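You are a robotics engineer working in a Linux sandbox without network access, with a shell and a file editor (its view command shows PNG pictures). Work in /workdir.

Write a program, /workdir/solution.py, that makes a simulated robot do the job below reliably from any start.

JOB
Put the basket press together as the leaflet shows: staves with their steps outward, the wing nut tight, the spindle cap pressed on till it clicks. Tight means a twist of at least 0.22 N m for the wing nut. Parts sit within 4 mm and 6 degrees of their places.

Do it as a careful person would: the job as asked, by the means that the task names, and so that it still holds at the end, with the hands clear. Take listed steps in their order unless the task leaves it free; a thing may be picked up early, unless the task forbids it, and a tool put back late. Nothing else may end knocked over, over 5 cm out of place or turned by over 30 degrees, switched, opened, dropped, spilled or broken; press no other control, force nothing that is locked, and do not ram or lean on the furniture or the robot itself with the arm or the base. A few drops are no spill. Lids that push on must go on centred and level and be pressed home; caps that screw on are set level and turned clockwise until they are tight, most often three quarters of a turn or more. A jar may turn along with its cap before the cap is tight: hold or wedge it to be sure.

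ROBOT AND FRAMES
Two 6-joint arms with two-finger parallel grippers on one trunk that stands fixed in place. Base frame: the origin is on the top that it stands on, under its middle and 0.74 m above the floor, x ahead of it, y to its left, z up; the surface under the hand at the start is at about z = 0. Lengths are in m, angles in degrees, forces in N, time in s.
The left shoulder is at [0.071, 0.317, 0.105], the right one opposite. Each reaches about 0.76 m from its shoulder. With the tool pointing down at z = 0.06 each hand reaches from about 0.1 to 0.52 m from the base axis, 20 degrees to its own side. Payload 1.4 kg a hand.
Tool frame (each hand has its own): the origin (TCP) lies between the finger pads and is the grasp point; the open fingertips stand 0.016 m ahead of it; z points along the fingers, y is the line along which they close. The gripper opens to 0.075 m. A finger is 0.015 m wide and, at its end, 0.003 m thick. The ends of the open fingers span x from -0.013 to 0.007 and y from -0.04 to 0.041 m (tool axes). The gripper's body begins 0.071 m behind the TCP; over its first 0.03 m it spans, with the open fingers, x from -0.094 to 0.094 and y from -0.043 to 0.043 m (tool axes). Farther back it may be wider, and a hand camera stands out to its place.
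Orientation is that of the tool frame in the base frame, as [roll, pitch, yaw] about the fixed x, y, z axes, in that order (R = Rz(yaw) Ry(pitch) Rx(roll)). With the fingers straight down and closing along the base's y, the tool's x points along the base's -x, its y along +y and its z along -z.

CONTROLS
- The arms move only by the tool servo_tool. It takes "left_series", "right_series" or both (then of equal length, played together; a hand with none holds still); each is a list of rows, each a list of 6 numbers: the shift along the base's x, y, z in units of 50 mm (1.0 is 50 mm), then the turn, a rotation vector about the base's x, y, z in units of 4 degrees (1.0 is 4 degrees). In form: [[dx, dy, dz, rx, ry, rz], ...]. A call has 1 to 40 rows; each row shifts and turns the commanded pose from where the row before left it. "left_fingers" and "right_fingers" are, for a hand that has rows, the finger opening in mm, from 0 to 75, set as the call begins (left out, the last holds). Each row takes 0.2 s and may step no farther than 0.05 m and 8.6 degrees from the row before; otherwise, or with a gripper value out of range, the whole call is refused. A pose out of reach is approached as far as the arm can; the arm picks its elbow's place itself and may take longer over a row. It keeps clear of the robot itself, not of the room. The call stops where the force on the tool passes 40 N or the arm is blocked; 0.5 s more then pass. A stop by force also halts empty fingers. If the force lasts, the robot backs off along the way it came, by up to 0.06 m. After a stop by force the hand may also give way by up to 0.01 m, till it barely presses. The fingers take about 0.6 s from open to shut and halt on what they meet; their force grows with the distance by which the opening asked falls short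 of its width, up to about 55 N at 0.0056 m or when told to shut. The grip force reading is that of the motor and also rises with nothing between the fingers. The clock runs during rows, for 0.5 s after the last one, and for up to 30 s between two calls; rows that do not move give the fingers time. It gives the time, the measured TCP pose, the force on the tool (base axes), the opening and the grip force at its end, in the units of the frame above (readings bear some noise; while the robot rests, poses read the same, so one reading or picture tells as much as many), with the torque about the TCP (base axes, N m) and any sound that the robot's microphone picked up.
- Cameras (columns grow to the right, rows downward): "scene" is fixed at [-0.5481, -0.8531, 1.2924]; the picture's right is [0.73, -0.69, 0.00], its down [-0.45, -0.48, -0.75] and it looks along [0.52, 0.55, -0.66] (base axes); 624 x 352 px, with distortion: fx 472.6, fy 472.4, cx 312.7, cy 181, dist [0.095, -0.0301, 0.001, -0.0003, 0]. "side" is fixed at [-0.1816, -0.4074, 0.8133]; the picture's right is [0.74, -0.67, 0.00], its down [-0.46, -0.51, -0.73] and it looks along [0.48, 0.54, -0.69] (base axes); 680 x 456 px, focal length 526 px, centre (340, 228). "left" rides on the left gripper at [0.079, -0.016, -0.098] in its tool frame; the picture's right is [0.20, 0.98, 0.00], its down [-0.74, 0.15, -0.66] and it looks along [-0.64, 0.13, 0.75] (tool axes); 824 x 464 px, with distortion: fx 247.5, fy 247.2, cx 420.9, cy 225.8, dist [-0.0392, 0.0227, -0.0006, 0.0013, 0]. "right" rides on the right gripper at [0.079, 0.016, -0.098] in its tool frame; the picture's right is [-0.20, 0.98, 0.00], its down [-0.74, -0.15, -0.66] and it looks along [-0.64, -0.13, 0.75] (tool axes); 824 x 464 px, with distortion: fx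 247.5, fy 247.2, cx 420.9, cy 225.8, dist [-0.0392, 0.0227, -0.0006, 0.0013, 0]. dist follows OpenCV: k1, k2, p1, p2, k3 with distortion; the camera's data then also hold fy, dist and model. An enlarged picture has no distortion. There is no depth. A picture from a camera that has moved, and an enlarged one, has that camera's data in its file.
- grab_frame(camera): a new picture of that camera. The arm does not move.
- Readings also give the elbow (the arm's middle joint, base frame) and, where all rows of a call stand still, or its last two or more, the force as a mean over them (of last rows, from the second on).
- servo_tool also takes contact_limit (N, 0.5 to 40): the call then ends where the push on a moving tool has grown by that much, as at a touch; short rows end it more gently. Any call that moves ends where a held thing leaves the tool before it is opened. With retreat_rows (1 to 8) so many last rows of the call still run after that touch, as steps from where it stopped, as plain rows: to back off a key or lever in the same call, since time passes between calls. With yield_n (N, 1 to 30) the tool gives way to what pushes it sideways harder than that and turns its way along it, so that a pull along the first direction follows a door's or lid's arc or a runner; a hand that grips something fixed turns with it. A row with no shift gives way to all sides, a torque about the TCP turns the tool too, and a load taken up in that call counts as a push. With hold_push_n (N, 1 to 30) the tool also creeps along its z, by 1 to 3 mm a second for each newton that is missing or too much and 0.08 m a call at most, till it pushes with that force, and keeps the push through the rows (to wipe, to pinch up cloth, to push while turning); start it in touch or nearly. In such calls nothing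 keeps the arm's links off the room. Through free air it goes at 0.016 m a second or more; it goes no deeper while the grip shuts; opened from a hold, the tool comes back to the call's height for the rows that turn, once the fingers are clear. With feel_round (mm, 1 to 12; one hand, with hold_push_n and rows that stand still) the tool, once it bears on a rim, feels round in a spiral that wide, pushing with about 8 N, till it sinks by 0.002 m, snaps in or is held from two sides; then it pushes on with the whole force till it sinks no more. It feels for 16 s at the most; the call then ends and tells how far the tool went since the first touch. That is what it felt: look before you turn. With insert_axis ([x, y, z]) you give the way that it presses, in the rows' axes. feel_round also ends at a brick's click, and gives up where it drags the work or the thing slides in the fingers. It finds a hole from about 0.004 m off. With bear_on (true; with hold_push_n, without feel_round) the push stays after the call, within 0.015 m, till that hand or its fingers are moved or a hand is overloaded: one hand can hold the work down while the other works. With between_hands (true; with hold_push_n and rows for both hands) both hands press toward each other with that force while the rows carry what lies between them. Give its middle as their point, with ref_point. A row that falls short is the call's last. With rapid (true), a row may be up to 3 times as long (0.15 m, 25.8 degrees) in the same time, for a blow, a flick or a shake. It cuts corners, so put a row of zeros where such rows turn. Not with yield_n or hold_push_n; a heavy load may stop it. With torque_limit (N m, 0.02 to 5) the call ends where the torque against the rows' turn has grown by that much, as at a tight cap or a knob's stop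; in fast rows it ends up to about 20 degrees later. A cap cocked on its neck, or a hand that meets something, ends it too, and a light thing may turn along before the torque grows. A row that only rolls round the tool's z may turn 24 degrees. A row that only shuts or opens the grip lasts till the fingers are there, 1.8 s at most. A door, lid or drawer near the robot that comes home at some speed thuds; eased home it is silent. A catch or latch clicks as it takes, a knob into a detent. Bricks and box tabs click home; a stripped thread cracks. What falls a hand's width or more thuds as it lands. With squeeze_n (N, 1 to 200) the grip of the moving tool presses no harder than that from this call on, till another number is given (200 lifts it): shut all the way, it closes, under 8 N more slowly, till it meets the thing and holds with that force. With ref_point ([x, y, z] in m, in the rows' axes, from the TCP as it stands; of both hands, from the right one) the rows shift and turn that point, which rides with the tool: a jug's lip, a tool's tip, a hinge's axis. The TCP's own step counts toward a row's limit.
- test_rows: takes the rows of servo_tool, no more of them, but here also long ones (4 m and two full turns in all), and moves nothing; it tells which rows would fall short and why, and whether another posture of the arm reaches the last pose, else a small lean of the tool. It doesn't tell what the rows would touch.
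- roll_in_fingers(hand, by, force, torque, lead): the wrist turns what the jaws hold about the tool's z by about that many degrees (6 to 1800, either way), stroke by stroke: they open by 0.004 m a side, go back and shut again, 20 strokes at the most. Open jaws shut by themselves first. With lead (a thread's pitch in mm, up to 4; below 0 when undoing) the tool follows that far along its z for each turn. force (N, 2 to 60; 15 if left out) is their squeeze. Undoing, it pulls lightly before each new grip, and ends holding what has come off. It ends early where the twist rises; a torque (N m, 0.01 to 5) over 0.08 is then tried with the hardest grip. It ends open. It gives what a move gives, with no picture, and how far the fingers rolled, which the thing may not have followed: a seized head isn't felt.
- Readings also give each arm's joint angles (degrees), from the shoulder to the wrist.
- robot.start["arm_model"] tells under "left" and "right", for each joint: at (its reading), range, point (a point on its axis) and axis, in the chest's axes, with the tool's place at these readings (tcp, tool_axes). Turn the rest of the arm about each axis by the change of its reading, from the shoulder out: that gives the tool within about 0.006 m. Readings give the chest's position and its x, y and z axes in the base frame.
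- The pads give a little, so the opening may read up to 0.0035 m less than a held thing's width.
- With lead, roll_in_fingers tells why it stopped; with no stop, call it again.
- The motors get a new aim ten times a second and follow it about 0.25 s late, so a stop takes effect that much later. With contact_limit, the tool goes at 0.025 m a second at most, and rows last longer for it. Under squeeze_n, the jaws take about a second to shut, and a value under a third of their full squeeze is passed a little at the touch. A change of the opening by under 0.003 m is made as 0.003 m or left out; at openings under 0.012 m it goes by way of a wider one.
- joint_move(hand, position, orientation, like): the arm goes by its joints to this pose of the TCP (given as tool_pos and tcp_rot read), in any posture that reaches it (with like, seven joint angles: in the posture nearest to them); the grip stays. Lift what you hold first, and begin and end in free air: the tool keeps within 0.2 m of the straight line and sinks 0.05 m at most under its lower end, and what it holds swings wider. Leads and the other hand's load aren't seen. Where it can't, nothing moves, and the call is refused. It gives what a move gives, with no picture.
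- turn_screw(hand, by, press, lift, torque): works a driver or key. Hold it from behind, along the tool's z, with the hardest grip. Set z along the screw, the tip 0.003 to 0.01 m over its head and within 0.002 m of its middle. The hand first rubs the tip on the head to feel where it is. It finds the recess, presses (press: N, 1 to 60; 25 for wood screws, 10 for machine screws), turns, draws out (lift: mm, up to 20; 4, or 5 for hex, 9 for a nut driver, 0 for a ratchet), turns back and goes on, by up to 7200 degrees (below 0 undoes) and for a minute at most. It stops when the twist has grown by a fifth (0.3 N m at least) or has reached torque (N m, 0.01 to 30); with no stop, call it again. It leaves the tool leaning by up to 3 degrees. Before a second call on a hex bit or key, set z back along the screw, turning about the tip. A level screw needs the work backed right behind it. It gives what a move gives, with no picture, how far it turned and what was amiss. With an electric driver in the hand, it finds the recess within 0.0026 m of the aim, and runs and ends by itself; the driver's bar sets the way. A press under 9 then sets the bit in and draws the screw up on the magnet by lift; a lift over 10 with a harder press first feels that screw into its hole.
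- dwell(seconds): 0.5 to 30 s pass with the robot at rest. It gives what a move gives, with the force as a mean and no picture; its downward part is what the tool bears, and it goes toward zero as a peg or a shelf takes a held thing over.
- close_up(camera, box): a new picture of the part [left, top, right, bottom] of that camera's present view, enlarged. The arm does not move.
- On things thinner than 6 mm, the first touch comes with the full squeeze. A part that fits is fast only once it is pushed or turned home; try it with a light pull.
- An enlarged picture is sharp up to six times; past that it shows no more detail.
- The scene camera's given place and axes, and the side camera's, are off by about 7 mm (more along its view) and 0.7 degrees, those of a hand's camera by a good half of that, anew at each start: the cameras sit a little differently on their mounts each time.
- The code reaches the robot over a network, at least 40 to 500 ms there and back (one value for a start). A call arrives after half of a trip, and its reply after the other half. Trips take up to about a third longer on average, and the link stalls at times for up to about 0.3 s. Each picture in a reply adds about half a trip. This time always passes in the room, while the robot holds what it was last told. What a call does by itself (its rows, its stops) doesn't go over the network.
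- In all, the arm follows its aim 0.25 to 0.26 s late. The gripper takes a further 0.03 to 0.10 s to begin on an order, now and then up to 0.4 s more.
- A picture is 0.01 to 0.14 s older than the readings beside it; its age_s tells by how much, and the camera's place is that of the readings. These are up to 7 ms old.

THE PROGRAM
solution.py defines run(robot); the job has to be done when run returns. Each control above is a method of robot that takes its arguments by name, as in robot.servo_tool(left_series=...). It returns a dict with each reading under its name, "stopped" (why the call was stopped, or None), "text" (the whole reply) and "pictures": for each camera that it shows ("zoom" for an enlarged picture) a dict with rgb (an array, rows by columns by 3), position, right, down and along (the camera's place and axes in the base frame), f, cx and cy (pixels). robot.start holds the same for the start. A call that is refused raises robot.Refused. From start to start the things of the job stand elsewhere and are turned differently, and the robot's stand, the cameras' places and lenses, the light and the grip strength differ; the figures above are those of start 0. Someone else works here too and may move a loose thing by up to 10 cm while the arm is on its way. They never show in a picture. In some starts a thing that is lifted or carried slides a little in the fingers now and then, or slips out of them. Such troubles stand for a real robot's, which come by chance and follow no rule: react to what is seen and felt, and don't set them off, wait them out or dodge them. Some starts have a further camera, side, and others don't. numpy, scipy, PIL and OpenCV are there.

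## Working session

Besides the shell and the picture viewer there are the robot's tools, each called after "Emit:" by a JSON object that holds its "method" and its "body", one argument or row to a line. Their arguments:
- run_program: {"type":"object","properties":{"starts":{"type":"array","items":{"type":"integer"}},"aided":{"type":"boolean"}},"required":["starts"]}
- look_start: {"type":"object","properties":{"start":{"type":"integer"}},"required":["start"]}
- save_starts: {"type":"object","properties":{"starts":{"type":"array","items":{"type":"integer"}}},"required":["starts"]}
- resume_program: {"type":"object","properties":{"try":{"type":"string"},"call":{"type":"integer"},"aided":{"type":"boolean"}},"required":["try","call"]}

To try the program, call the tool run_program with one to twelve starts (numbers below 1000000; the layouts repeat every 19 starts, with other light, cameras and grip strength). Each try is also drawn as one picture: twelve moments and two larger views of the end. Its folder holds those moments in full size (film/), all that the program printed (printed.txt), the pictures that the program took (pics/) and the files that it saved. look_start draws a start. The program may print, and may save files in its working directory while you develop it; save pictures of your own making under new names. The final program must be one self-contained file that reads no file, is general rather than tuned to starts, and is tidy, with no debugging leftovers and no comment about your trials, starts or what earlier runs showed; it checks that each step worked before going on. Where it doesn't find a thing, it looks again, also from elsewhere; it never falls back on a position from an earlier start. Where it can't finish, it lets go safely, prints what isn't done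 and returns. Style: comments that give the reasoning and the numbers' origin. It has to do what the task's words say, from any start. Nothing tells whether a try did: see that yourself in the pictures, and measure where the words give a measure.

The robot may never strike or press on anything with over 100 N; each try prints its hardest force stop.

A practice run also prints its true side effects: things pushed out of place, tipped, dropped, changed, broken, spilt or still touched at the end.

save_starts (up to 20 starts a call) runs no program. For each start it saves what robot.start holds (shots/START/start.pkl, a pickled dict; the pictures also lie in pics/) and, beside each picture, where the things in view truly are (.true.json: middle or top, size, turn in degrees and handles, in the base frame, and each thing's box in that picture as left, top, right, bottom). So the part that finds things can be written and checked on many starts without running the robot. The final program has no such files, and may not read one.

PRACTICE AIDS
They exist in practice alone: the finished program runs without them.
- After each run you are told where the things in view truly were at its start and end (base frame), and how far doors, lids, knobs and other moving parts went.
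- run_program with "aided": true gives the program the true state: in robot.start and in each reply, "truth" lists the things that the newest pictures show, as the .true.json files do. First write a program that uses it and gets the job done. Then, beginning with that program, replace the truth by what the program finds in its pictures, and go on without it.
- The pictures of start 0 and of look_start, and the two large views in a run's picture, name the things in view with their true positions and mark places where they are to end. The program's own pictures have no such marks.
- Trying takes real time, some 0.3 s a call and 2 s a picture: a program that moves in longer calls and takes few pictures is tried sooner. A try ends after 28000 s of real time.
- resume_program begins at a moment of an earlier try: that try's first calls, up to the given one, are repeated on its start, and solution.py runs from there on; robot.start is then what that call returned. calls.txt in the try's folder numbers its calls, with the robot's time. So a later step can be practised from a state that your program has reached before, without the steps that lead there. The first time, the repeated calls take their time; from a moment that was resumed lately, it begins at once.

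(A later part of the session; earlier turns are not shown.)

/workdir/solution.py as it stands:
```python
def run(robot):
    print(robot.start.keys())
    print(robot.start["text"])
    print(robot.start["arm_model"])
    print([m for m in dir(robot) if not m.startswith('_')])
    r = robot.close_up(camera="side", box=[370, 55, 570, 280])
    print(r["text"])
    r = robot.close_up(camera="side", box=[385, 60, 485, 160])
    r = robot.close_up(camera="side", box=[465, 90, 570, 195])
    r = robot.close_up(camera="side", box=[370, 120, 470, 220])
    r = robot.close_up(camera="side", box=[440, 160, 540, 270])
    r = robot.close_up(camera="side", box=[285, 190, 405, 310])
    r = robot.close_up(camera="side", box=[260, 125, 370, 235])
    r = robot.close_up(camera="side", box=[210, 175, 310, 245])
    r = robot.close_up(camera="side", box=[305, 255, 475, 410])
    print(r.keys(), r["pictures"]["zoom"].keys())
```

View /workdir/pics/scene_0.png

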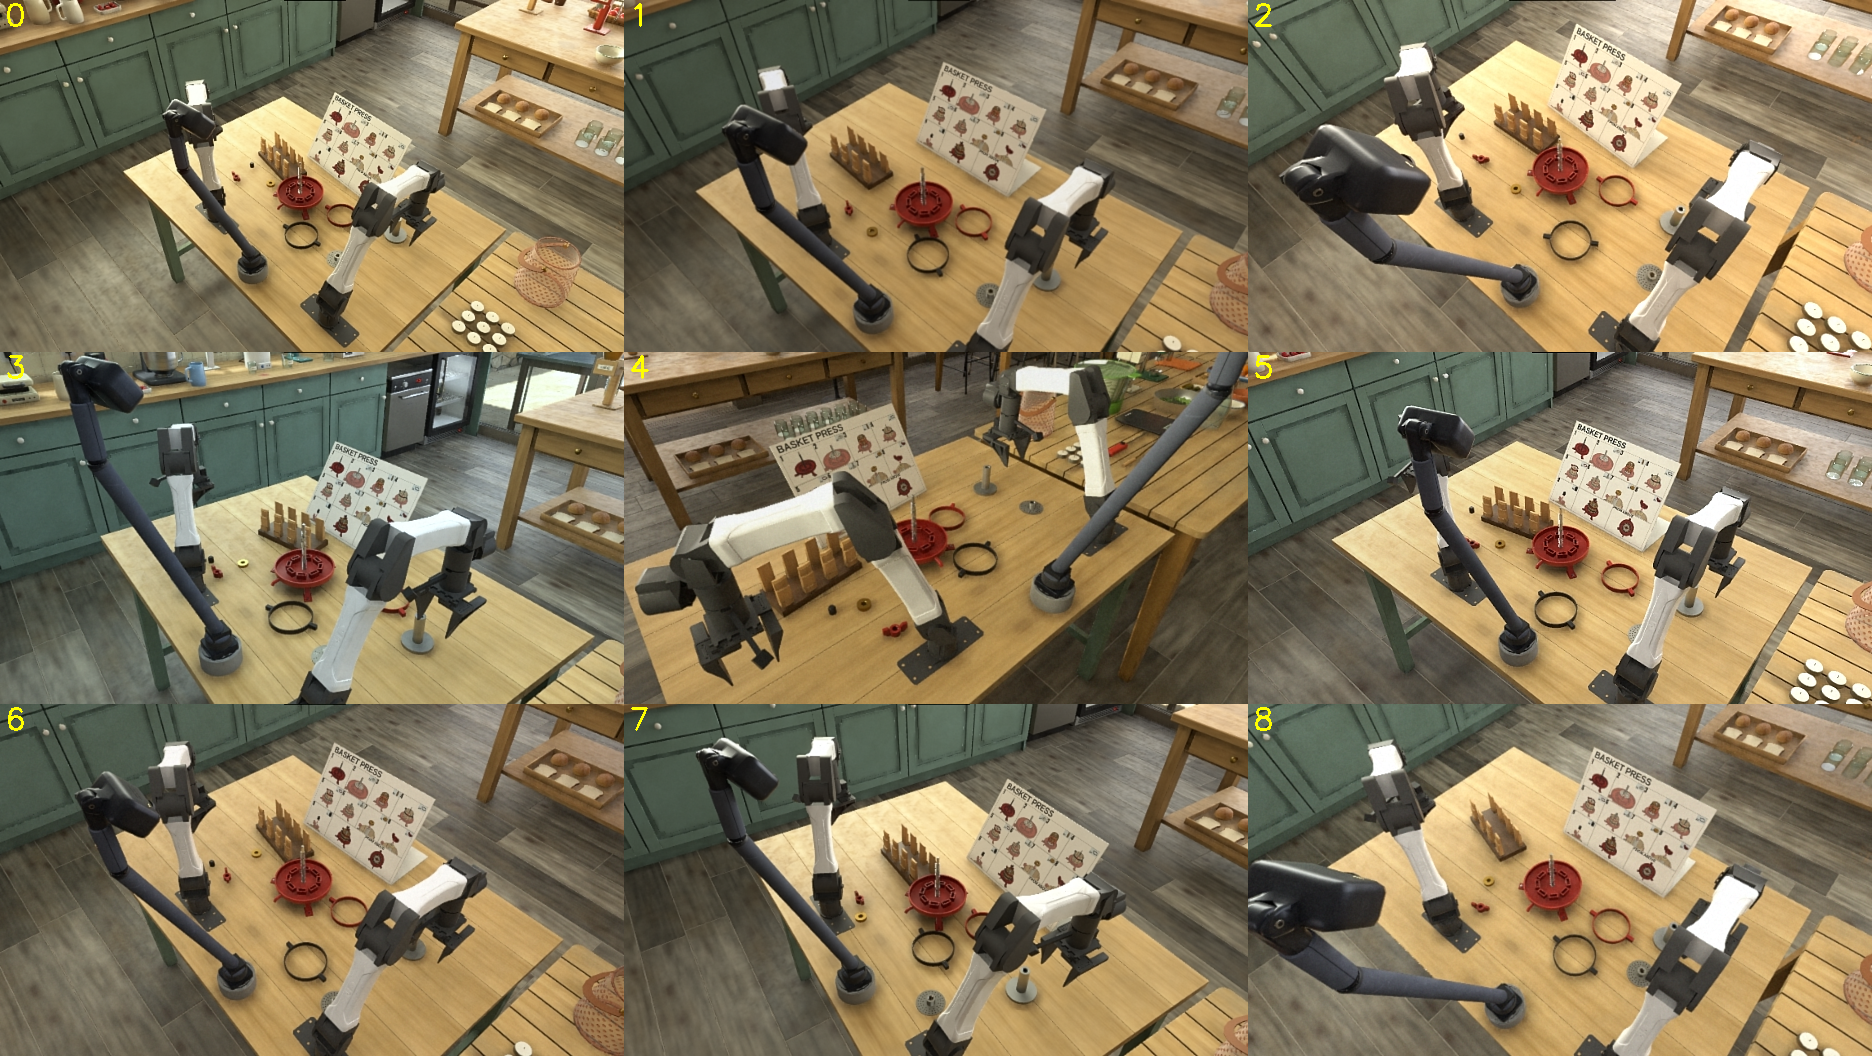

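View /workdir/pics/side_0.png

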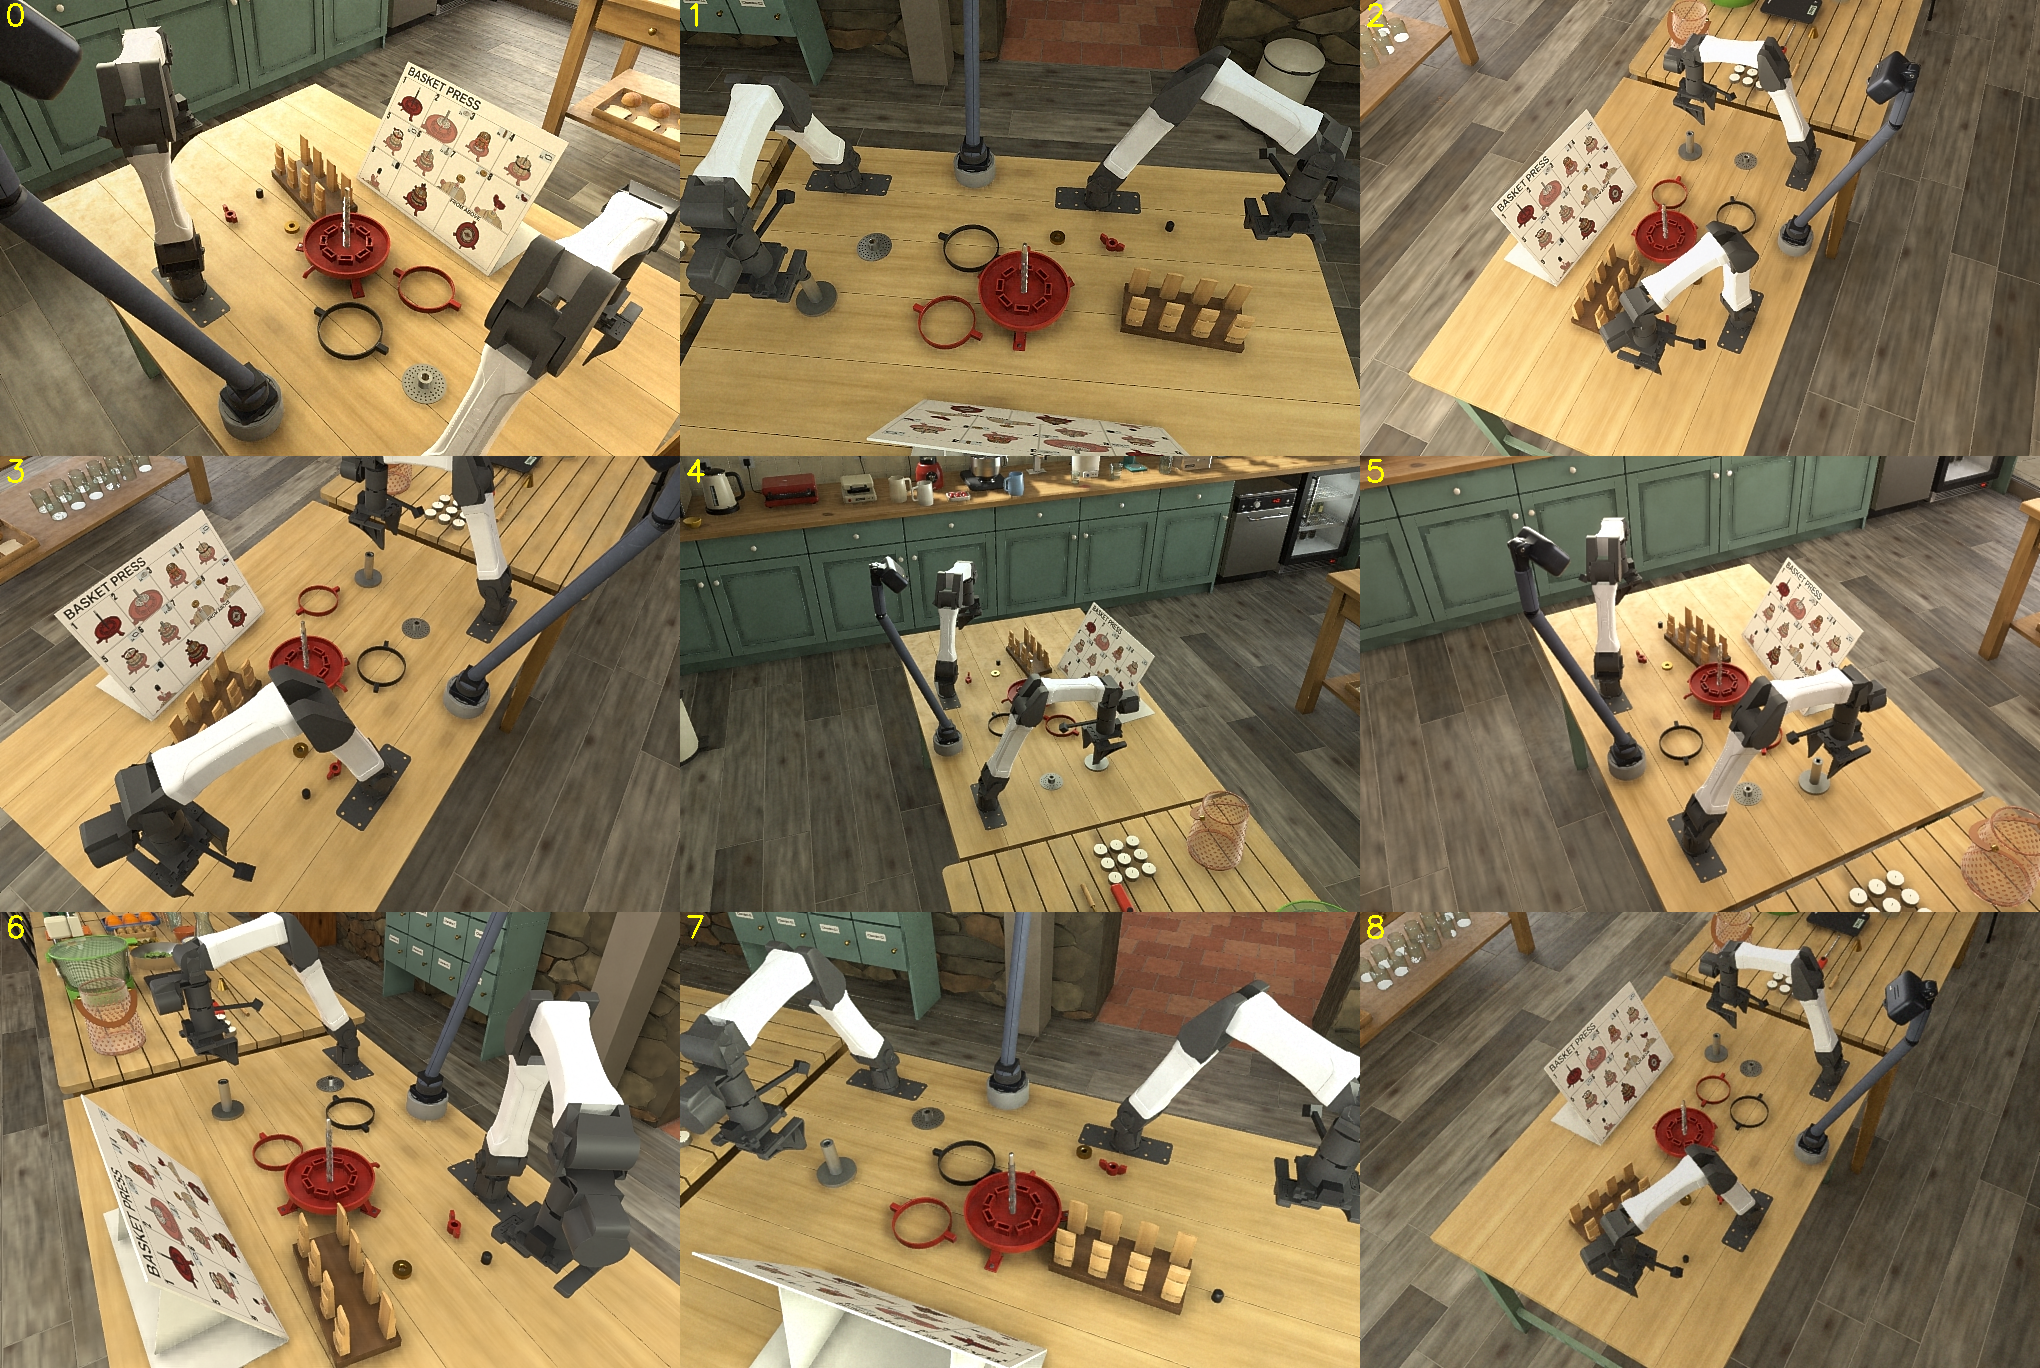

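View /workdir/pics/scene_1.png

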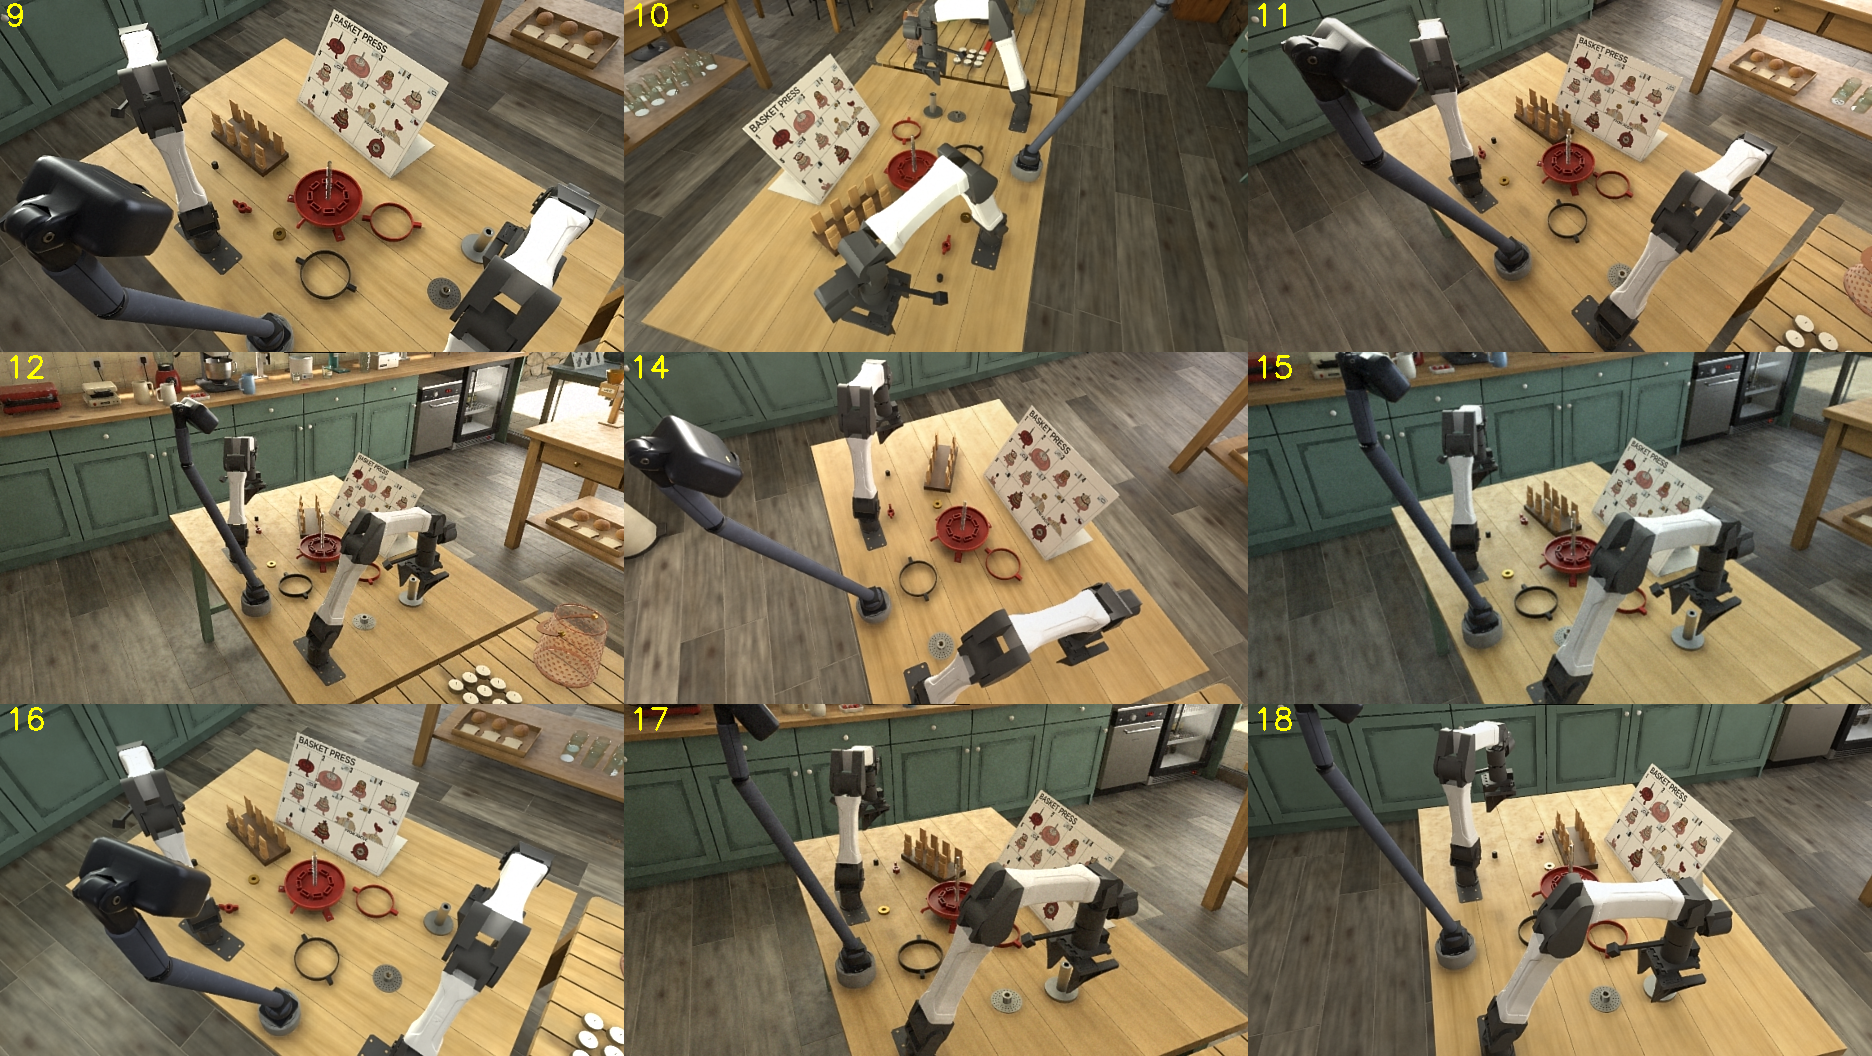

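```bash
cd /workdir; mkdir -p dev; cat > dev/kin0.py <<'EOF'
import pickle, numpy as np
from scipy.spatial.transform import Rotation as Ro
np.set_printoptions(precision=4,suppress=True,linewidth=150)
for s in (0,1,5):
  st=pickle.load(open(f'shots/{s}/start.pkl','rb'))
  for h in ('left','right'):
    m=st['arm_model'][h]
    P=np.array(m['point']);A=np.array(m['axis']);q=np.radians(m['at'])
    T=np.eye(4);T[:3,:3]=np.array(m['tool_axes']).T;T[:3,3]=m['tcp']
    # zero configuration
    P=P.copy();A=A.copy()
    for i in range(7):
        if i==2: continue
        R=Ro.from_rotvec(-q[i]*A[i]/np.linalg.norm(A[i])).as_matrix()
        for j in range(i+1,7):
            P[j]=P[i]+R@(P[j]-P[i]);A[j]=R@A[j]
        T[:3,3]=P[i]+R@(T[:3,3]-P[i]);T[:3,:3]=R@T[:3,:3]
    print(s,h);print(np.hstack([P,A]));print(T[:3])
EOF
python3 dev/kin0.py | head -80; python3 -c "
import pickle
st=pickle.load(open('/workdir/shots/1/start.pkl','rb'))
for k,p in st['pictures'].items(): print(k,{a:b for a,b in p.items() if a!='rgb'})
"; pip list 2>/dev/null | head -40; which gcc g++ cc
```

```text
0 left
[[ 0.06    0.3    -0.0409  0.      0.     -1.    ]
 [ 0.08    0.3     0.     -0.0001  1.      0.    ]
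 [ 0.08    0.3     0.      0.      0.      0.    ]
 [ 0.08    0.3     0.264  -0.0001  1.      0.    ]
 [ 0.02    0.3     0.5091 -0.0001  1.      0.    ]
 [-0.0195  0.3     0.5831 -1.     -0.0001  0.0001]
 [ 0.02    0.2647  0.5831 -0.      1.      0.0001]]
[[ 1.      0.0001  0.      0.0641]
 [ 0.     -0.0001 -1.      0.1337]
 [-0.0001  1.     -0.0001  0.583 ]]
0 right
[[ 0.06   -0.3    -0.0409  0.      0.      1.    ]
 [ 0.08   -0.3     0.     -0.      1.      0.    ]
 [ 0.08   -0.3     0.      0.      0.      0.    ]
 [ 0.08   -0.3     0.264  -0.      1.      0.    ]
 [ 0.0199 -0.3     0.5091 -0.      1.      0.    ]
 [-0.0195 -0.3     0.5831  1.      0.      0.    ]
 [ 0.02   -0.2646  0.5831  0.      1.      0.0001]]
[[ 1.      0.      0.      0.064 ]
 [ 0.      0.0001  1.     -0.1337]
 [ 0.     -1.      0.0001  0.5831]]
1 left
[[ 0.06    0.3    -0.0409  0.      0.     -1.    ]
 [ 0.08    0.3     0.      0.      1.      0.    ]
 [ 0.08    0.3     0.      0.      0.      0.    ]
 [ 0.08    0.3     0.264   0.      1.      0.    ]
 [ 0.02    0.3     0.509   0.      1.      0.    ]
 [-0.0195  0.3     0.583  -0.9999  0.0001  0.    ]
 [ 0.0199  0.2646  0.583   0.0001  1.      0.    ]]
[[ 1.     -0.     -0.0001  0.064 ]
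 [ 0.      0.     -1.      0.1336]
 [ 0.0001  1.     -0.      0.583 ]]
1 right
[[ 0.06   -0.3    -0.0409  0.      0.      1.    ]
 [ 0.08   -0.3     0.      0.      1.      0.    ]
 [ 0.08   -0.3     0.      0.      0.      0.    ]
 [ 0.0799 -0.3     0.264   0.      1.      0.    ]
 [ 0.0199 -0.3     0.5091  0.      1.     -0.    ]
 [-0.0195 -0.3     0.5831  1.     -0.      0.    ]
 [ 0.0199 -0.2647  0.5831  0.0001  1.      0.    ]]
[[ 1.      0.0001  0.0001  0.0639]
 [-0.      0.0001  1.     -0.1337]
 [ 0.0001 -1.      0.      0.583 ]]
5 left
[[ 0.06    0.3    -0.0409  0.      0.     -1.    ]
 [ 0.08    0.3     0.      0.0001  1.      0.    ]
 [ 0.08    0.3     0.      0.      0.      0.    ]
 [ 0.08    0.3     0.264   0.0001  1.     -0.    ]
 [ 0.02    0.3     0.509   0.0001  1.     -0.    ]
 [-0.0195  0.3     0.5831 -1.      0.0001 -0.0001]
 [ 0.02    0.2647  0.5831  0.      1.     -0.    ]]
[[ 1.     -0.0001 -0.      0.064 ]
 [-0.      0.     -1.      0.1337]
 [ 0.0001  1.      0.      0.583 ]]
5 right
[[ 0.06   -0.3    -0.0409  0.      0.      1.    ]
 [ 0.08   -0.3     0.      0.      1.      0.    ]
 [ 0.08   -0.3     0.      0.      0.      0.    ]
 [ 0.08   -0.3     0.264   0.      1.      0.    ]
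 [ 0.02   -0.3     0.509   0.      1.      0.    ]
 [-0.0195 -0.3     0.583   1.     -0.      0.0001]
 [ 0.02   -0.2647  0.583   0.0001  1.     -0.    ]]
[[ 1.      0.0002  0.0001  0.064 ]
 [-0.     -0.      1.     -0.1337]
 [ 0.0002 -1.     -0.      0.583 ]]
scene {'position': array([-0.3632, -0.5613,  1.0963]), 'right': array([ 0.6646, -0.7472,  0.    ]), 'down': array([-0.5249, -0.4669, -0.7117]), 'along': array([ 0.5318,  0.473 , -0.7025]), 'f': 472.6, 'cx': 312.7, 'cy': 181.0, 'fy': 472.4, 'dist': array([ 0.095 , -0.0301,  0.001 , -0.0003,  0.    ]), 'model': 'radial', 'age_s': 0.03}
right {'position': array([ 0.3219, -0.2794,  0.2195]), 'right': array([0.2044, 0.9789, 0.0032]), 'down': array([ 0.756 , -0.1599,  0.6347]), 'along': array([ 0.6218, -0.1273, -0.7727]), 'f': 247.5, 'cx': 420.9, 'cy': 225.8, 'fy': 247.2, 'dist': array([-0.0392,  0.0227, -0.0006,  0.0013,  0.    ]), 'model': 'radial', 'age_s': 0.013}
left {'position': array([0.11  , 0.6084, 0.2101]), 'right': array([-0.2085,  0.978 , -0.0023]), 'down': array([0.744 , 0.1601, 0.6487]), 'along': array([ 0.6348,  0.1336, -0.761 ]), 'f': 247.5, 'cx': 420.9, 'cy': 225.8, 'fy': 247.2, 'dist': array([-0.0392,  0.0227, -0.0006,  0.0013,  0.    ]), 'model': 'radial', 'age_s': 0.018}
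side {'position': array([0.9165, 0.1892, 0.9295]), 'right': array([-0.0834,  0.9965,  0.    ]), 'down': array([ 0.7737,  0.0648, -0.6302]), 'along': array([-0.628 , -0.0526, -0.7764]), 'f': 531.7, 'cx': 340.0, 'cy': 228.0, 'age_s': 0.045}which: no gcc in (/usr/local/sbin:/usr/local/bin:/usr/sbin:/usr/bin:/sbin:/bin)
which: no g++ in (/usr/local/sbin:/usr/local/bin:/usr/sbin:/usr/bin:/sbin:/bin)
which: no cc in (/usr/local/sbin:/usr/local/bin:/usr/sbin:/usr/bin:/sbin:/bin)
```

```bash
cd /workdir; cat > dev/lib0.py <<'EOF'
import pickle, time
import numpy as np, cv2
from scipy.spatial.transform import Rotation as Ro
np.set_printoptions(precision=4,suppress=True,linewidth=170)
J=[0,1,3,4,5,6]
def rv(v): return cv2.Rodrigues(np.asarray(v,float))[0]
def logR(R): return Ro.from_matrix(R).as_rotvec()
def mk(R,p):
    T=np.eye(4);T[:3,:3]=R;T[:3,3]=p;return T
def inv(T): return mk(T[:3,:3].T,-T[:3,:3].T@T[:3,3])
def Rz(d): return rv([0,0,np.radians(d)])
def Ry(d): return rv([0,np.radians(d),0])
def Rx(d): return rv([np.radians(d),0,0])
DOWN=np.diag([-1.,1,-1])
def orient(az,pitch,roll=0):
    """fingers lean by pitch from straight down toward azimuth az"""
    return Rz(az)@Ry(-pitch)@DOWN@Rz(roll)
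class Kin:
    def __init__(s,st,h):
        m=st['arm_model'][h];c=np.array([0,0,0.105])
        s.P=np.array(m['point'])[J]+c;s.A=np.array(m['axis'])[J];s.A/=np.linalg.norm(s.A,axis=1)[:,None]
        s.q0=np.radians(m['at'])[J];s.lim=np.radians(m['range'])[J]
        s.T0=mk(Ro.from_matrix(np.array(m['tool_axes']).T).as_matrix(),np.array(m['tcp'])+c)
    def fk(s,q,full=False):
        T=np.eye(4);P=[];A=[];L=[]
        for i in range(6):
            P.append(T[:3,:3]@s.P[i]+T[:3,3]);A.append(T[:3,:3]@s.A[i])
            R=rv(s.A[i]*(q[i]-s.q0[i]));T=T@mk(R,s.P[i]-R@s.P[i]);L.append(T)
        T=T@s.T0
        return (T,np.array(P),np.array(A)) if full else T
    def ik(s,T,q,margin=0,it=60):
        q=np.array(q,float);lo=s.lim[:,0]+np.radians(margin);hi=s.lim[:,1]-np.radians(margin)
        for k in range(it):
            F,P,A=s.fk(q,True)
            e=np.r_[T[:3,3]-F[:3,3],0.2*logR(T[:3,:3]@F[:3,:3].T)]
            if np.linalg.norm(e)<1e-5:break
            Jm=np.vstack([np.cross(A,F[:3,3]-P).T,0.2*A.T])
            d=Jm.T@np.linalg.solve(Jm@Jm.T+1e-5*np.eye(6),e)
            d*=min(1,0.4/np.abs(d).max())
            q=np.clip(q+d,lo,hi)
        return q,np.linalg.norm(e)
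def pose(r,h): return mk(Ro.from_euler('xyz',r[h+'_tcp_rot'],degrees=True).as_matrix(),r[h+'_tool_pos'])
def joints(r,h): return np.radians(r[h+'_joint angles'])[J]
def rows_between(Ts):
    out=[]
    for a,b in zip(Ts[:-1],Ts[1:]):
        out.append(np.r_[(b[:3,3]-a[:3,3])/0.05,np.degrees(logR(b[:3,:3]@a[:3,:3].T))/4].tolist())
    return out
def lerp(A,B,t): return mk(rv(t*logR(B[:3,:3]@A[:3,:3].T))@A[:3,:3],A[:3,3]+t*(B[:3,3]-A[:3,3]))
def diff(A,B): return np.r_[(A[:3,3]-B[:3,3])*1000,np.degrees(logR(A[:3,:3]@B[:3,:3].T))].round(2)
class Bot:
    def __init__(s,robot):
        s.robot=robot;s.last=robot.start;s.log=[('start',{},robot.start)]
        s.kin={h:Kin(robot.start,h) for h in('left','right')}
        s.cmd={h:pose(robot.start,h) for h in('left','right')}
    def call(s,name,**k):
        r=getattr(s.robot,name)(**k);s.log.append((name,k,r))
        if 'left_tool_pos' in r or 'right_tool_pos' in r: s.last={**s.last,**r}
        return r
    def save(s): pickle.dump(s.log,open('log.pkl','wb'))
    def jmove(s,h,T,still=2,**k):
        K=s.kin[h];q0=joints(s.last,h);q1,e=K.ik(T,q0)
        if e>1e-3: print('IK fail',e,np.degrees(q1));return None
        for n in range(2,39):
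            Ts=[K.fk(q0+(q1-q0)*t) for t in np.linspace(0,1,n+1)]
            Ts[0]=pose(s.last,h)
            R=np.array(rows_between(Ts))
            if np.linalg.norm(R[:,:3],axis=1).max()<0.6 and np.linalg.norm(R[:,3:],axis=1).max()<1.7:break
        r=s.call('servo_tool',**{h+'_series':R.tolist()+[[0]*6]*still},**k)
        print(h,'err',diff(pose(r,h),T),'q',np.degrees(joints(r,h)),r['stopped'],r[h+'_force'])
        return r
EOF
cat > dev/ws.py <<'EOF'
import sys;sys.path.insert(0,'dev')
from lib0 import *
st=pickle.load(open('shots/0/start.pkl','rb'))
K=Kin(st,'right')
print('rows z, cols r: min pitch / max pitch reachable')
for z in np.arange(0.0,0.42,0.03):
    line=f'{z:.2f} '
    for r in np.arange(0.1,0.7,0.05):
        ok=[]
        for p in range(-10,100,5):
            q,e=K.ik(mk(orient(0,p),[0.06+r,-0.3,z]),K.q0,margin=2,it=30)
            if e<1e-3: ok.append(p)
        line+=f'{min(ok):4d}/{max(ok):3d} ' if ok else '    -    '
    print(line)
print('     '+''.join(f'{r:7.2f}  ' for r in np.arange(0.1,0.7,0.05)))
EOF
python3 dev/ws.py
```

```text
rows z, cols r: min pitch / max pitch reachable
0.00  -10/ 35  -10/ 45  -10/ 45  -10/ 50  -10/ 60  -10/ 75  -10/ 75    0/ 80   10/ 85   20/ 90   30/ 95   45/ 95 
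0.03  -10/ 40  -10/ 50  -10/ 55  -10/ 60  -10/ 65  -10/ 80  -10/ 80    0/ 85   10/ 90   20/ 90   35/ 95   45/ 95 
0.06  -10/ 40  -10/ 50  -10/ 65  -10/ 65  -10/ 70  -10/ 85   -5/ 85    5/ 90   15/ 90   25/ 95   35/ 95   45/ 95 
0.09  -10/ 45  -10/ 55  -10/ 65  -10/ 70  -10/ 75   -5/ 90    0/ 90   10/ 90   15/ 95   30/ 95   40/ 95   50/ 95 
0.12  -10/ 50  -10/ 60  -10/ 70  -10/ 80   -5/ 80    0/ 95    5/ 95   10/ 95   20/ 95   30/ 95   40/ 95   50/ 95 
0.15    5/ 55    0/ 65   -5/ 75   -5/ 85    0/ 90    5/ 95   10/ 95   15/ 95   25/ 95   35/ 95   45/ 95   55/ 95 
0.18   20/ 60   10/ 70    5/ 80    5/ 95    5/ 95   10/ 95   15/ 95   20/ 95   30/ 95   40/ 95   50/ 95   60/ 95 
0.21   30/ 65   20/ 75   15/ 85   10/ 95   15/ 95   15/ 95   20/ 95   25/ 95   35/ 95   45/ 95   50/ 95   60/ 95 
0.24   40/ 75   30/ 80   20/ 90   20/ 95   20/ 95   20/ 95   25/ 95   30/ 95   40/ 95   45/ 95   55/ 95   65/ 95 
0.27   45/ 80   35/ 85   30/ 95   25/ 95   25/ 95   30/ 95   30/ 95   35/ 95   45/ 95   50/ 95   60/ 95   70/ 95 
0.30   50/ 85   40/ 90   35/ 95   35/ 95   30/ 95   35/ 95   35/ 95   40/ 95   50/ 95   55/ 95   65/ 95   75/ 95 
0.33   55/ 90   50/ 95   45/ 95   40/ 95   40/ 95   40/ 95   40/ 95   45/ 95   55/ 95   60/ 95   70/ 95   80/ 95 
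0.36   60/ 95   55/ 95   50/ 95   45/ 95   45/ 95   45/ 95   50/ 95   55/ 95   60/ 95   65/ 95   75/ 95   85/ 95 
0.39   65/ 95   60/ 95   55/ 95   50/ 95   50/ 95   50/ 95   55/ 95   60/ 95   65/ 95   75/ 95   80/ 95   90/ 95 
        0.10     0.15     0.20     0.25     0.30     0.35     0.40     0.45     0.50     0.55     0.60     0.65  
```

```bash
cd /workdir; cat > dev/e1.py <<'EOF'
def zoomat(b,h,X,half):
    p=b.pic
    d=np.array(X)-p['position'];u=p['cx']+p['f']*(d@p['right'])/(d@p['along']);v=p['cy']+p['f']*(d@p['down'])/(d@p['along'])
    w=half*p['f']/(d@p['along']);hh=w*464/824
    box=[int(max(0,u-w)),int(max(0,v-hh)),int(min(824,u+w)),int(min(464,v+hh))]
    r=b.call('close_up',camera=h,box=box);print(box,r['text'],{k:v for k,v in r['pictures']['zoom'].items() if k!='rgb'})
def run(robot):
    b=Bot(robot)
    t=time.time()
    r=b.jmove('right',mk(orient(10,40),[0.42,-0.22,0.25]));print(r['text'],r.keys(),r['pictures'].keys(),time.time()-t)
    r=b.jmove('right',mk(orient(25,55),[0.45,0.05,0.28]))
    t=time.time()
    r=b.call('grab_frame',camera='right');print(r['text'],r.keys(),time.time()-t);b.pic=r['pictures']['right']
    for y in (0.33,0.21,0.09):
        for z in (0.06,0.14,0.22):
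            zoomat(b,'right',[0.57+z*0.35,y,z],0.08)
    r=b.jmove('right',mk(orient(50,45),[0.33,0.05,0.22]))
    r=b.call('grab_frame',camera='right');b.pic=r['pictures']['right']
    zoomat(b,'right',[0.36,0.16,0.08],0.17)
    b.save()
EOF
cat dev/lib0.py dev/e1.py > solution.py
```

```text
(no output)
```

Emit:
{"method": "run_program", "body": {
  "starts": [0],
  "aided": true
}}

```text
start 0: the program ran to its end; ended at 12 s after 15 calls; force stops 0; side effects: none; picture: runs/003_start0/film.png
truly, at the start (base frame, m): drain plate middle [0.245, -0.156, 0.011], turned -74.0 degrees; beech stave middle [0.415, 0.46, 0.053], turned 80.0 degrees; beech stave middle [0.405, 0.399, 0.053], turned 80.0 degrees; beech stave middle [0.394, 0.337, 0.053], turned 80.0 degrees; beech stave middle [0.384, 0.276, 0.053], turned 80.0 degrees; beech stave middle [0.491, 0.447, 0.053], turned -100.0 degrees; beech stave middle [0.48, 0.386, 0.053], turned -100.0 degrees; beech stave middle [0.47, 0.325, 0.053], turned -100.0 degrees; beech stave middle [0.46, 0.264, 0.053], turned -100.0 degrees; wide hoop middle [0.225, 0.007, 0.007], turned -78.0 degrees; narrow hoop middle [0.404, -0.023, 0.007], turned -82.0 degrees; press plate middle [0.478, -0.221, 0.044], turned -120.0 degrees; thrust collar middle [0.322, 0.299, 0.005], turned -67.0 degrees; wing nut middle [0.24, 0.42, 0.013], turned -96.0 degrees; spindle cap middle [0.337, 0.44, 0.011], turned -69.0 degrees; tea light middle [0.41, -0.59, 0.028], turned 114.0 degrees
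truly, at the end (base frame, m): drain plate middle [0.245, -0.156, 0.011], turned -74.0 degrees; beech stave middle [0.415, 0.46, 0.053], turned 80.0 degrees; beech stave middle [0.405, 0.399, 0.053], turned 80.0 degrees; beech stave middle [0.394, 0.337, 0.053], turned 80.0 degrees; beech stave middle [0.384, 0.276, 0.053], turned 80.0 degrees; beech stave middle [0.491, 0.447, 0.053], turned -100.0 degrees; beech stave middle [0.48, 0.386, 0.053], turned -100.0 degrees; beech stave middle [0.47, 0.325, 0.053], turned -100.0 degrees; beech stave middle [0.46, 0.264, 0.053], turned -100.0 degrees; wide hoop middle [0.225, 0.007, 0.007], turned -78.0 degrees; narrow hoop middle [0.404, -0.023, 0.007], turned -82.0 degrees; press plate middle [0.478, -0.221, 0.044], turned -120.0 degrees; thrust collar middle [0.322, 0.299, 0.005], turned -67.0 degrees; wing nut middle [0.24, 0.42, 0.013], turned -96.0 degrees; spindle cap middle [0.337, 0.44, 0.011], turned -69.0 degrees; basket press leaflet middle [0.634, 0.117, 0.133], turned -94.0 degrees
: 0.032}
[490, 118, 591, 175] 7.89 times; it has an f, cx and cy of its own {'position': array([0.3274, 0.0091, 0.2719]), 'right': array([-0.3137,  0.9352,  0.1643]), 'down': array([-0.0454, -0.1875,  0.9812]), 'along': array([0.9484, 0.3004, 0.1013]), 'f': 1951.8, 'cx': -541.0, 'cy': 862.5, 'age_s': 0.014}
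[412, 0, 549, 43] 5.92 times; it has an f, cx and cy of its own {'position': array([0.3274, 0.0092, 0.2719]), 'right': array([-0.3137,  0.9352,  0.1643]), 'down': array([-0.0454, -0.1875,  0.9812]), 'along': array([0.9484, 0.3004, 0.1013]), 'f': 1465.5, 'cx': 55.5, 'cy': 1459.1, 'age_s': 0.043}
[416, 53, 539, 122] 6.48 times; it has an f, cx and cy of its own {'position': array([0.3274, 0.0092, 0.2719]), 'right': array([-0.3137,  0.9352,  0.1643]), 'down': array([-0.0454, -0.1875,  0.9812]), 'along': array([0.9484, 0.3004, 0.1013]), 'f': 1604.2, 'cx': 40.8, 'cy': 1137.1, 'age_s': 0.015}
[420, 123, 530, 185] 7.31 times; it has an f, cx and cy of its own {'position': array([0.3274, 0.0092, 0.2719]), 'right': array([-0.3138,  0.9352,  0.1643]), 'down': array([-0.0454, -0.1876,  0.9812]), 'along': array([0.9484, 0.3004, 0.1013]), 'f': 1808.2, 'cx': 13.2, 'cy': 758.8, 'age_s': 0.024}
[301, 0, 458, 39] 5.16 times; it has an f, cx and cy of its own {'position': array([0.3274, 0.0092, 0.2719]), 'right': array([-0.3138,  0.9352,  0.1643]), 'down': array([-0.0454, -0.1876,  0.9812]), 'along': array([0.9484, 0.3004, 0.1013]), 'f': 1277.1, 'cx': 630.8, 'cy': 1311.8, 'age_s': 0.029}
[319, 51, 457, 128] 5.80 times; it has an f, cx and cy of its own {'position': array([0.3274, 0.0092, 0.2719]), 'right': array([-0.3138,  0.9351,  0.1643]), 'down': array([-0.0454, -0.1876,  0.9812]), 'along': array([0.9484, 0.3004, 0.1013]), 'f': 1434.7, 'cx': 607.4, 'cy': 1030.7, 'age_s': 0.035}
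[333, 129, 456, 198] 6.57 times; it has an f, cx and cy of its own {'position': array([0.3274, 0.0092, 0.2719]), 'right': array([-0.3138,  0.9351,  0.1643]), 'down': array([-0.0455, -0.1876,  0.9812]), 'along': array([0.9484, 0.3004, 0.1013]), 'f': 1627.1, 'cx': 588.0, 'cy': 643.3, 'age_s': 0.04}
right err [ 4.6   3.5  -1.7  -0.43  0.27 -1.27] q [53.   9.8 81.2 44.6 93.1  3. ] None [0.4, 1.2, 1.2]
[284, 0, 653, 176] 2.20 times; it has an f, cx and cy of its own {'position': array([ 0.24  , -0.0296,  0.233 ]), 'right': array([-0.6406,  0.7546,  0.1422]), 'down': array([ 0.1597, -0.0502,  0.9859]), 'along': array([ 0.7511,  0.6543, -0.0883]), 'f': 544.5, 'cx': 306.6, 'cy': 537.3, 'age_s': 0.016}
```

```bash
cd /workdir; ls runs/003_start0 runs/003_start0/pics; head -c 2500 runs/003_start0/printed.txt; cat runs/003_start0/calls.txt
```

```text
runs/003_start0:
calls.txt
film
film.png
log.pkl
pics
printed.txt
solution.py

runs/003_start0/pics:
000_left.json
000_left.png
000_right.json
000_right.png
000_scene.json
000_scene.png
000_side.json
000_side.png
004_right.json
004_right.png
005_zoom.json
005_zoom.png
006_zoom.json
006_zoom.png
007_zoom.json
007_zoom.png
008_zoom.json
008_zoom.png
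009_zoom.json
009_zoom.png
010_zoom.json
010_zoom.png
011_zoom.json
011_zoom.png
012_zoom.json
012_zoom.png
013_zoom.json
013_zoom.png
016_right.json
016_right.png
017_zoom.json
017_zoom.png
right err [ 1.   -0.8  -2.3  -0.08  0.9   0.06] q [12.9 -0.5 82.7 58.7 91.7  2.2] None [1.2, -0.3, 1.8]
time_s: 2.5
left_tool_pos: [0.1686, 0.5396, 0.1477]
left_tcp_rot: [179.3, 0.0, -179.6]
left_force: [-0.3, 0.5, 0.3]
left_mean force: [0.08, 0.28, -0.12]
left_ft_torque: [0.02, 0.03, -0.01]
left_gripper_width: 0.075
left_grasp_force: 0.0
left_joint angles: [-57.3, 2.3, 0.0, 97.1, 80.0, 90.4, -56.9]
left_elbow: [0.0759, 0.3258, 0.369]
right_tool_pos: [0.421, -0.2208, 0.2477]
right_tcp_rot: [179.9, 39.1, -170.0]
right_force: [1.2, -0.3, 1.8]
right_mean force: [0.81, -0.09, 1.45]
right_ft_torque: [0.01, 0.02, 0.03]
right_gripper_width: 0.075
right_grasp_force: 0.0
right_joint angles: [12.9, -0.5, 0.0, 82.7, 58.7, 91.7, 2.2]
right_elbow: [0.077, -0.296, 0.369]
right joints allow a turn about the tool's z of: [120.0, -120.0]
chest position: [-0.0003, -0.0001, 0.105]
chest axes: [[1.0, 0.0, 0.0], [0.0, 1.0, 0.0], [0.0, 0.0, 1.0]] dict_keys(['stopped', 'text', 'time_s', 'left_tool_pos', 'left_tcp_rot', 'left_force', 'left_mean force', 'left_ft_torque', 'left_gripper_width', 'left_grasp_force', 'left_joint angles', 'left_elbow', 'right_tool_pos', 'right_tcp_rot', 'right_force', 'right_mean force', 'right_ft_torque', 'right_gripper_width', 'right_grasp_force', 'right_joint angles', 'right_elbow', "right joints allow a turn about the tool's z of", 'chest position', 'chest axes', 'truth', 'pictures']) dict_keys([]) 1.1358163356781006
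right err [-2.1  -2.3   1.1   0.01 -0.55  0.17] q [ 46.4  24.2  53.7  48.5 107.4  12.2] None [-0.5, -0.4, 0.0]
taken dict_keys(['stopped', 'text', 'taken', 'truth', 'pictures']) 1.692838430404663
[499, 0, 620, 46] 6.75 times; it has an f, cx and cy of its own {'position': array([0.3274, 0.0091, 0.2719]), 'right': array([-0.3137,  0.9352,  0.1642]), 'down': array([-0.0454, -0.1875,  0.9812]), 'along': array([0.9484, 0.3004, 0.1012]), 'f': 1671.4, 'cx': -533.4, 'cy': 1618.8, 'age_s': 0.027}
[494, 55, 604, 117] 7.22 times; it has an f, cx and cy of its own {'position': array([0.3274, 0.0091, 0.2719]), 'right': array([-0.3137,  0.9352,  0.1642]), 'down': array([-0.0454, -0.1875,  0.9812]), 'along': array([0.9484, 0.3004, 0.1013]), 'f': 1786.9, 'cx': -523.2, 'cy': 1252.2, 'age_s': 0.032}
[490, 118, 591, 175] 7.89 times; it has an f, cx and cy of its own {'position': array([0.3274, 0.0091, 0.2719]), 'right': array([-0.3137,  0.9352,  0.1643]), 'down': array([-0.0454, -0.1875,  0.9812]), 'along': array([0.9484, 0.3004, 0.1013]), 'f': 1951.8, '1 2.5 s servo_tool
2 5.8 s servo_tool
3 6.1 s grab_frame
4 6.4 s close_up
5 6.8 s close_up
6 7.1 s close_up
7 7.5 s close_up
8 7.8 s close_up
9 8.2 s close_up
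10 8.6 s close_up
11 8.9 s close_up
12 9.2 s close_up
13 11.5 s servo_tool
14 11.7 s grab_frame
15 12.1 s close_up
```

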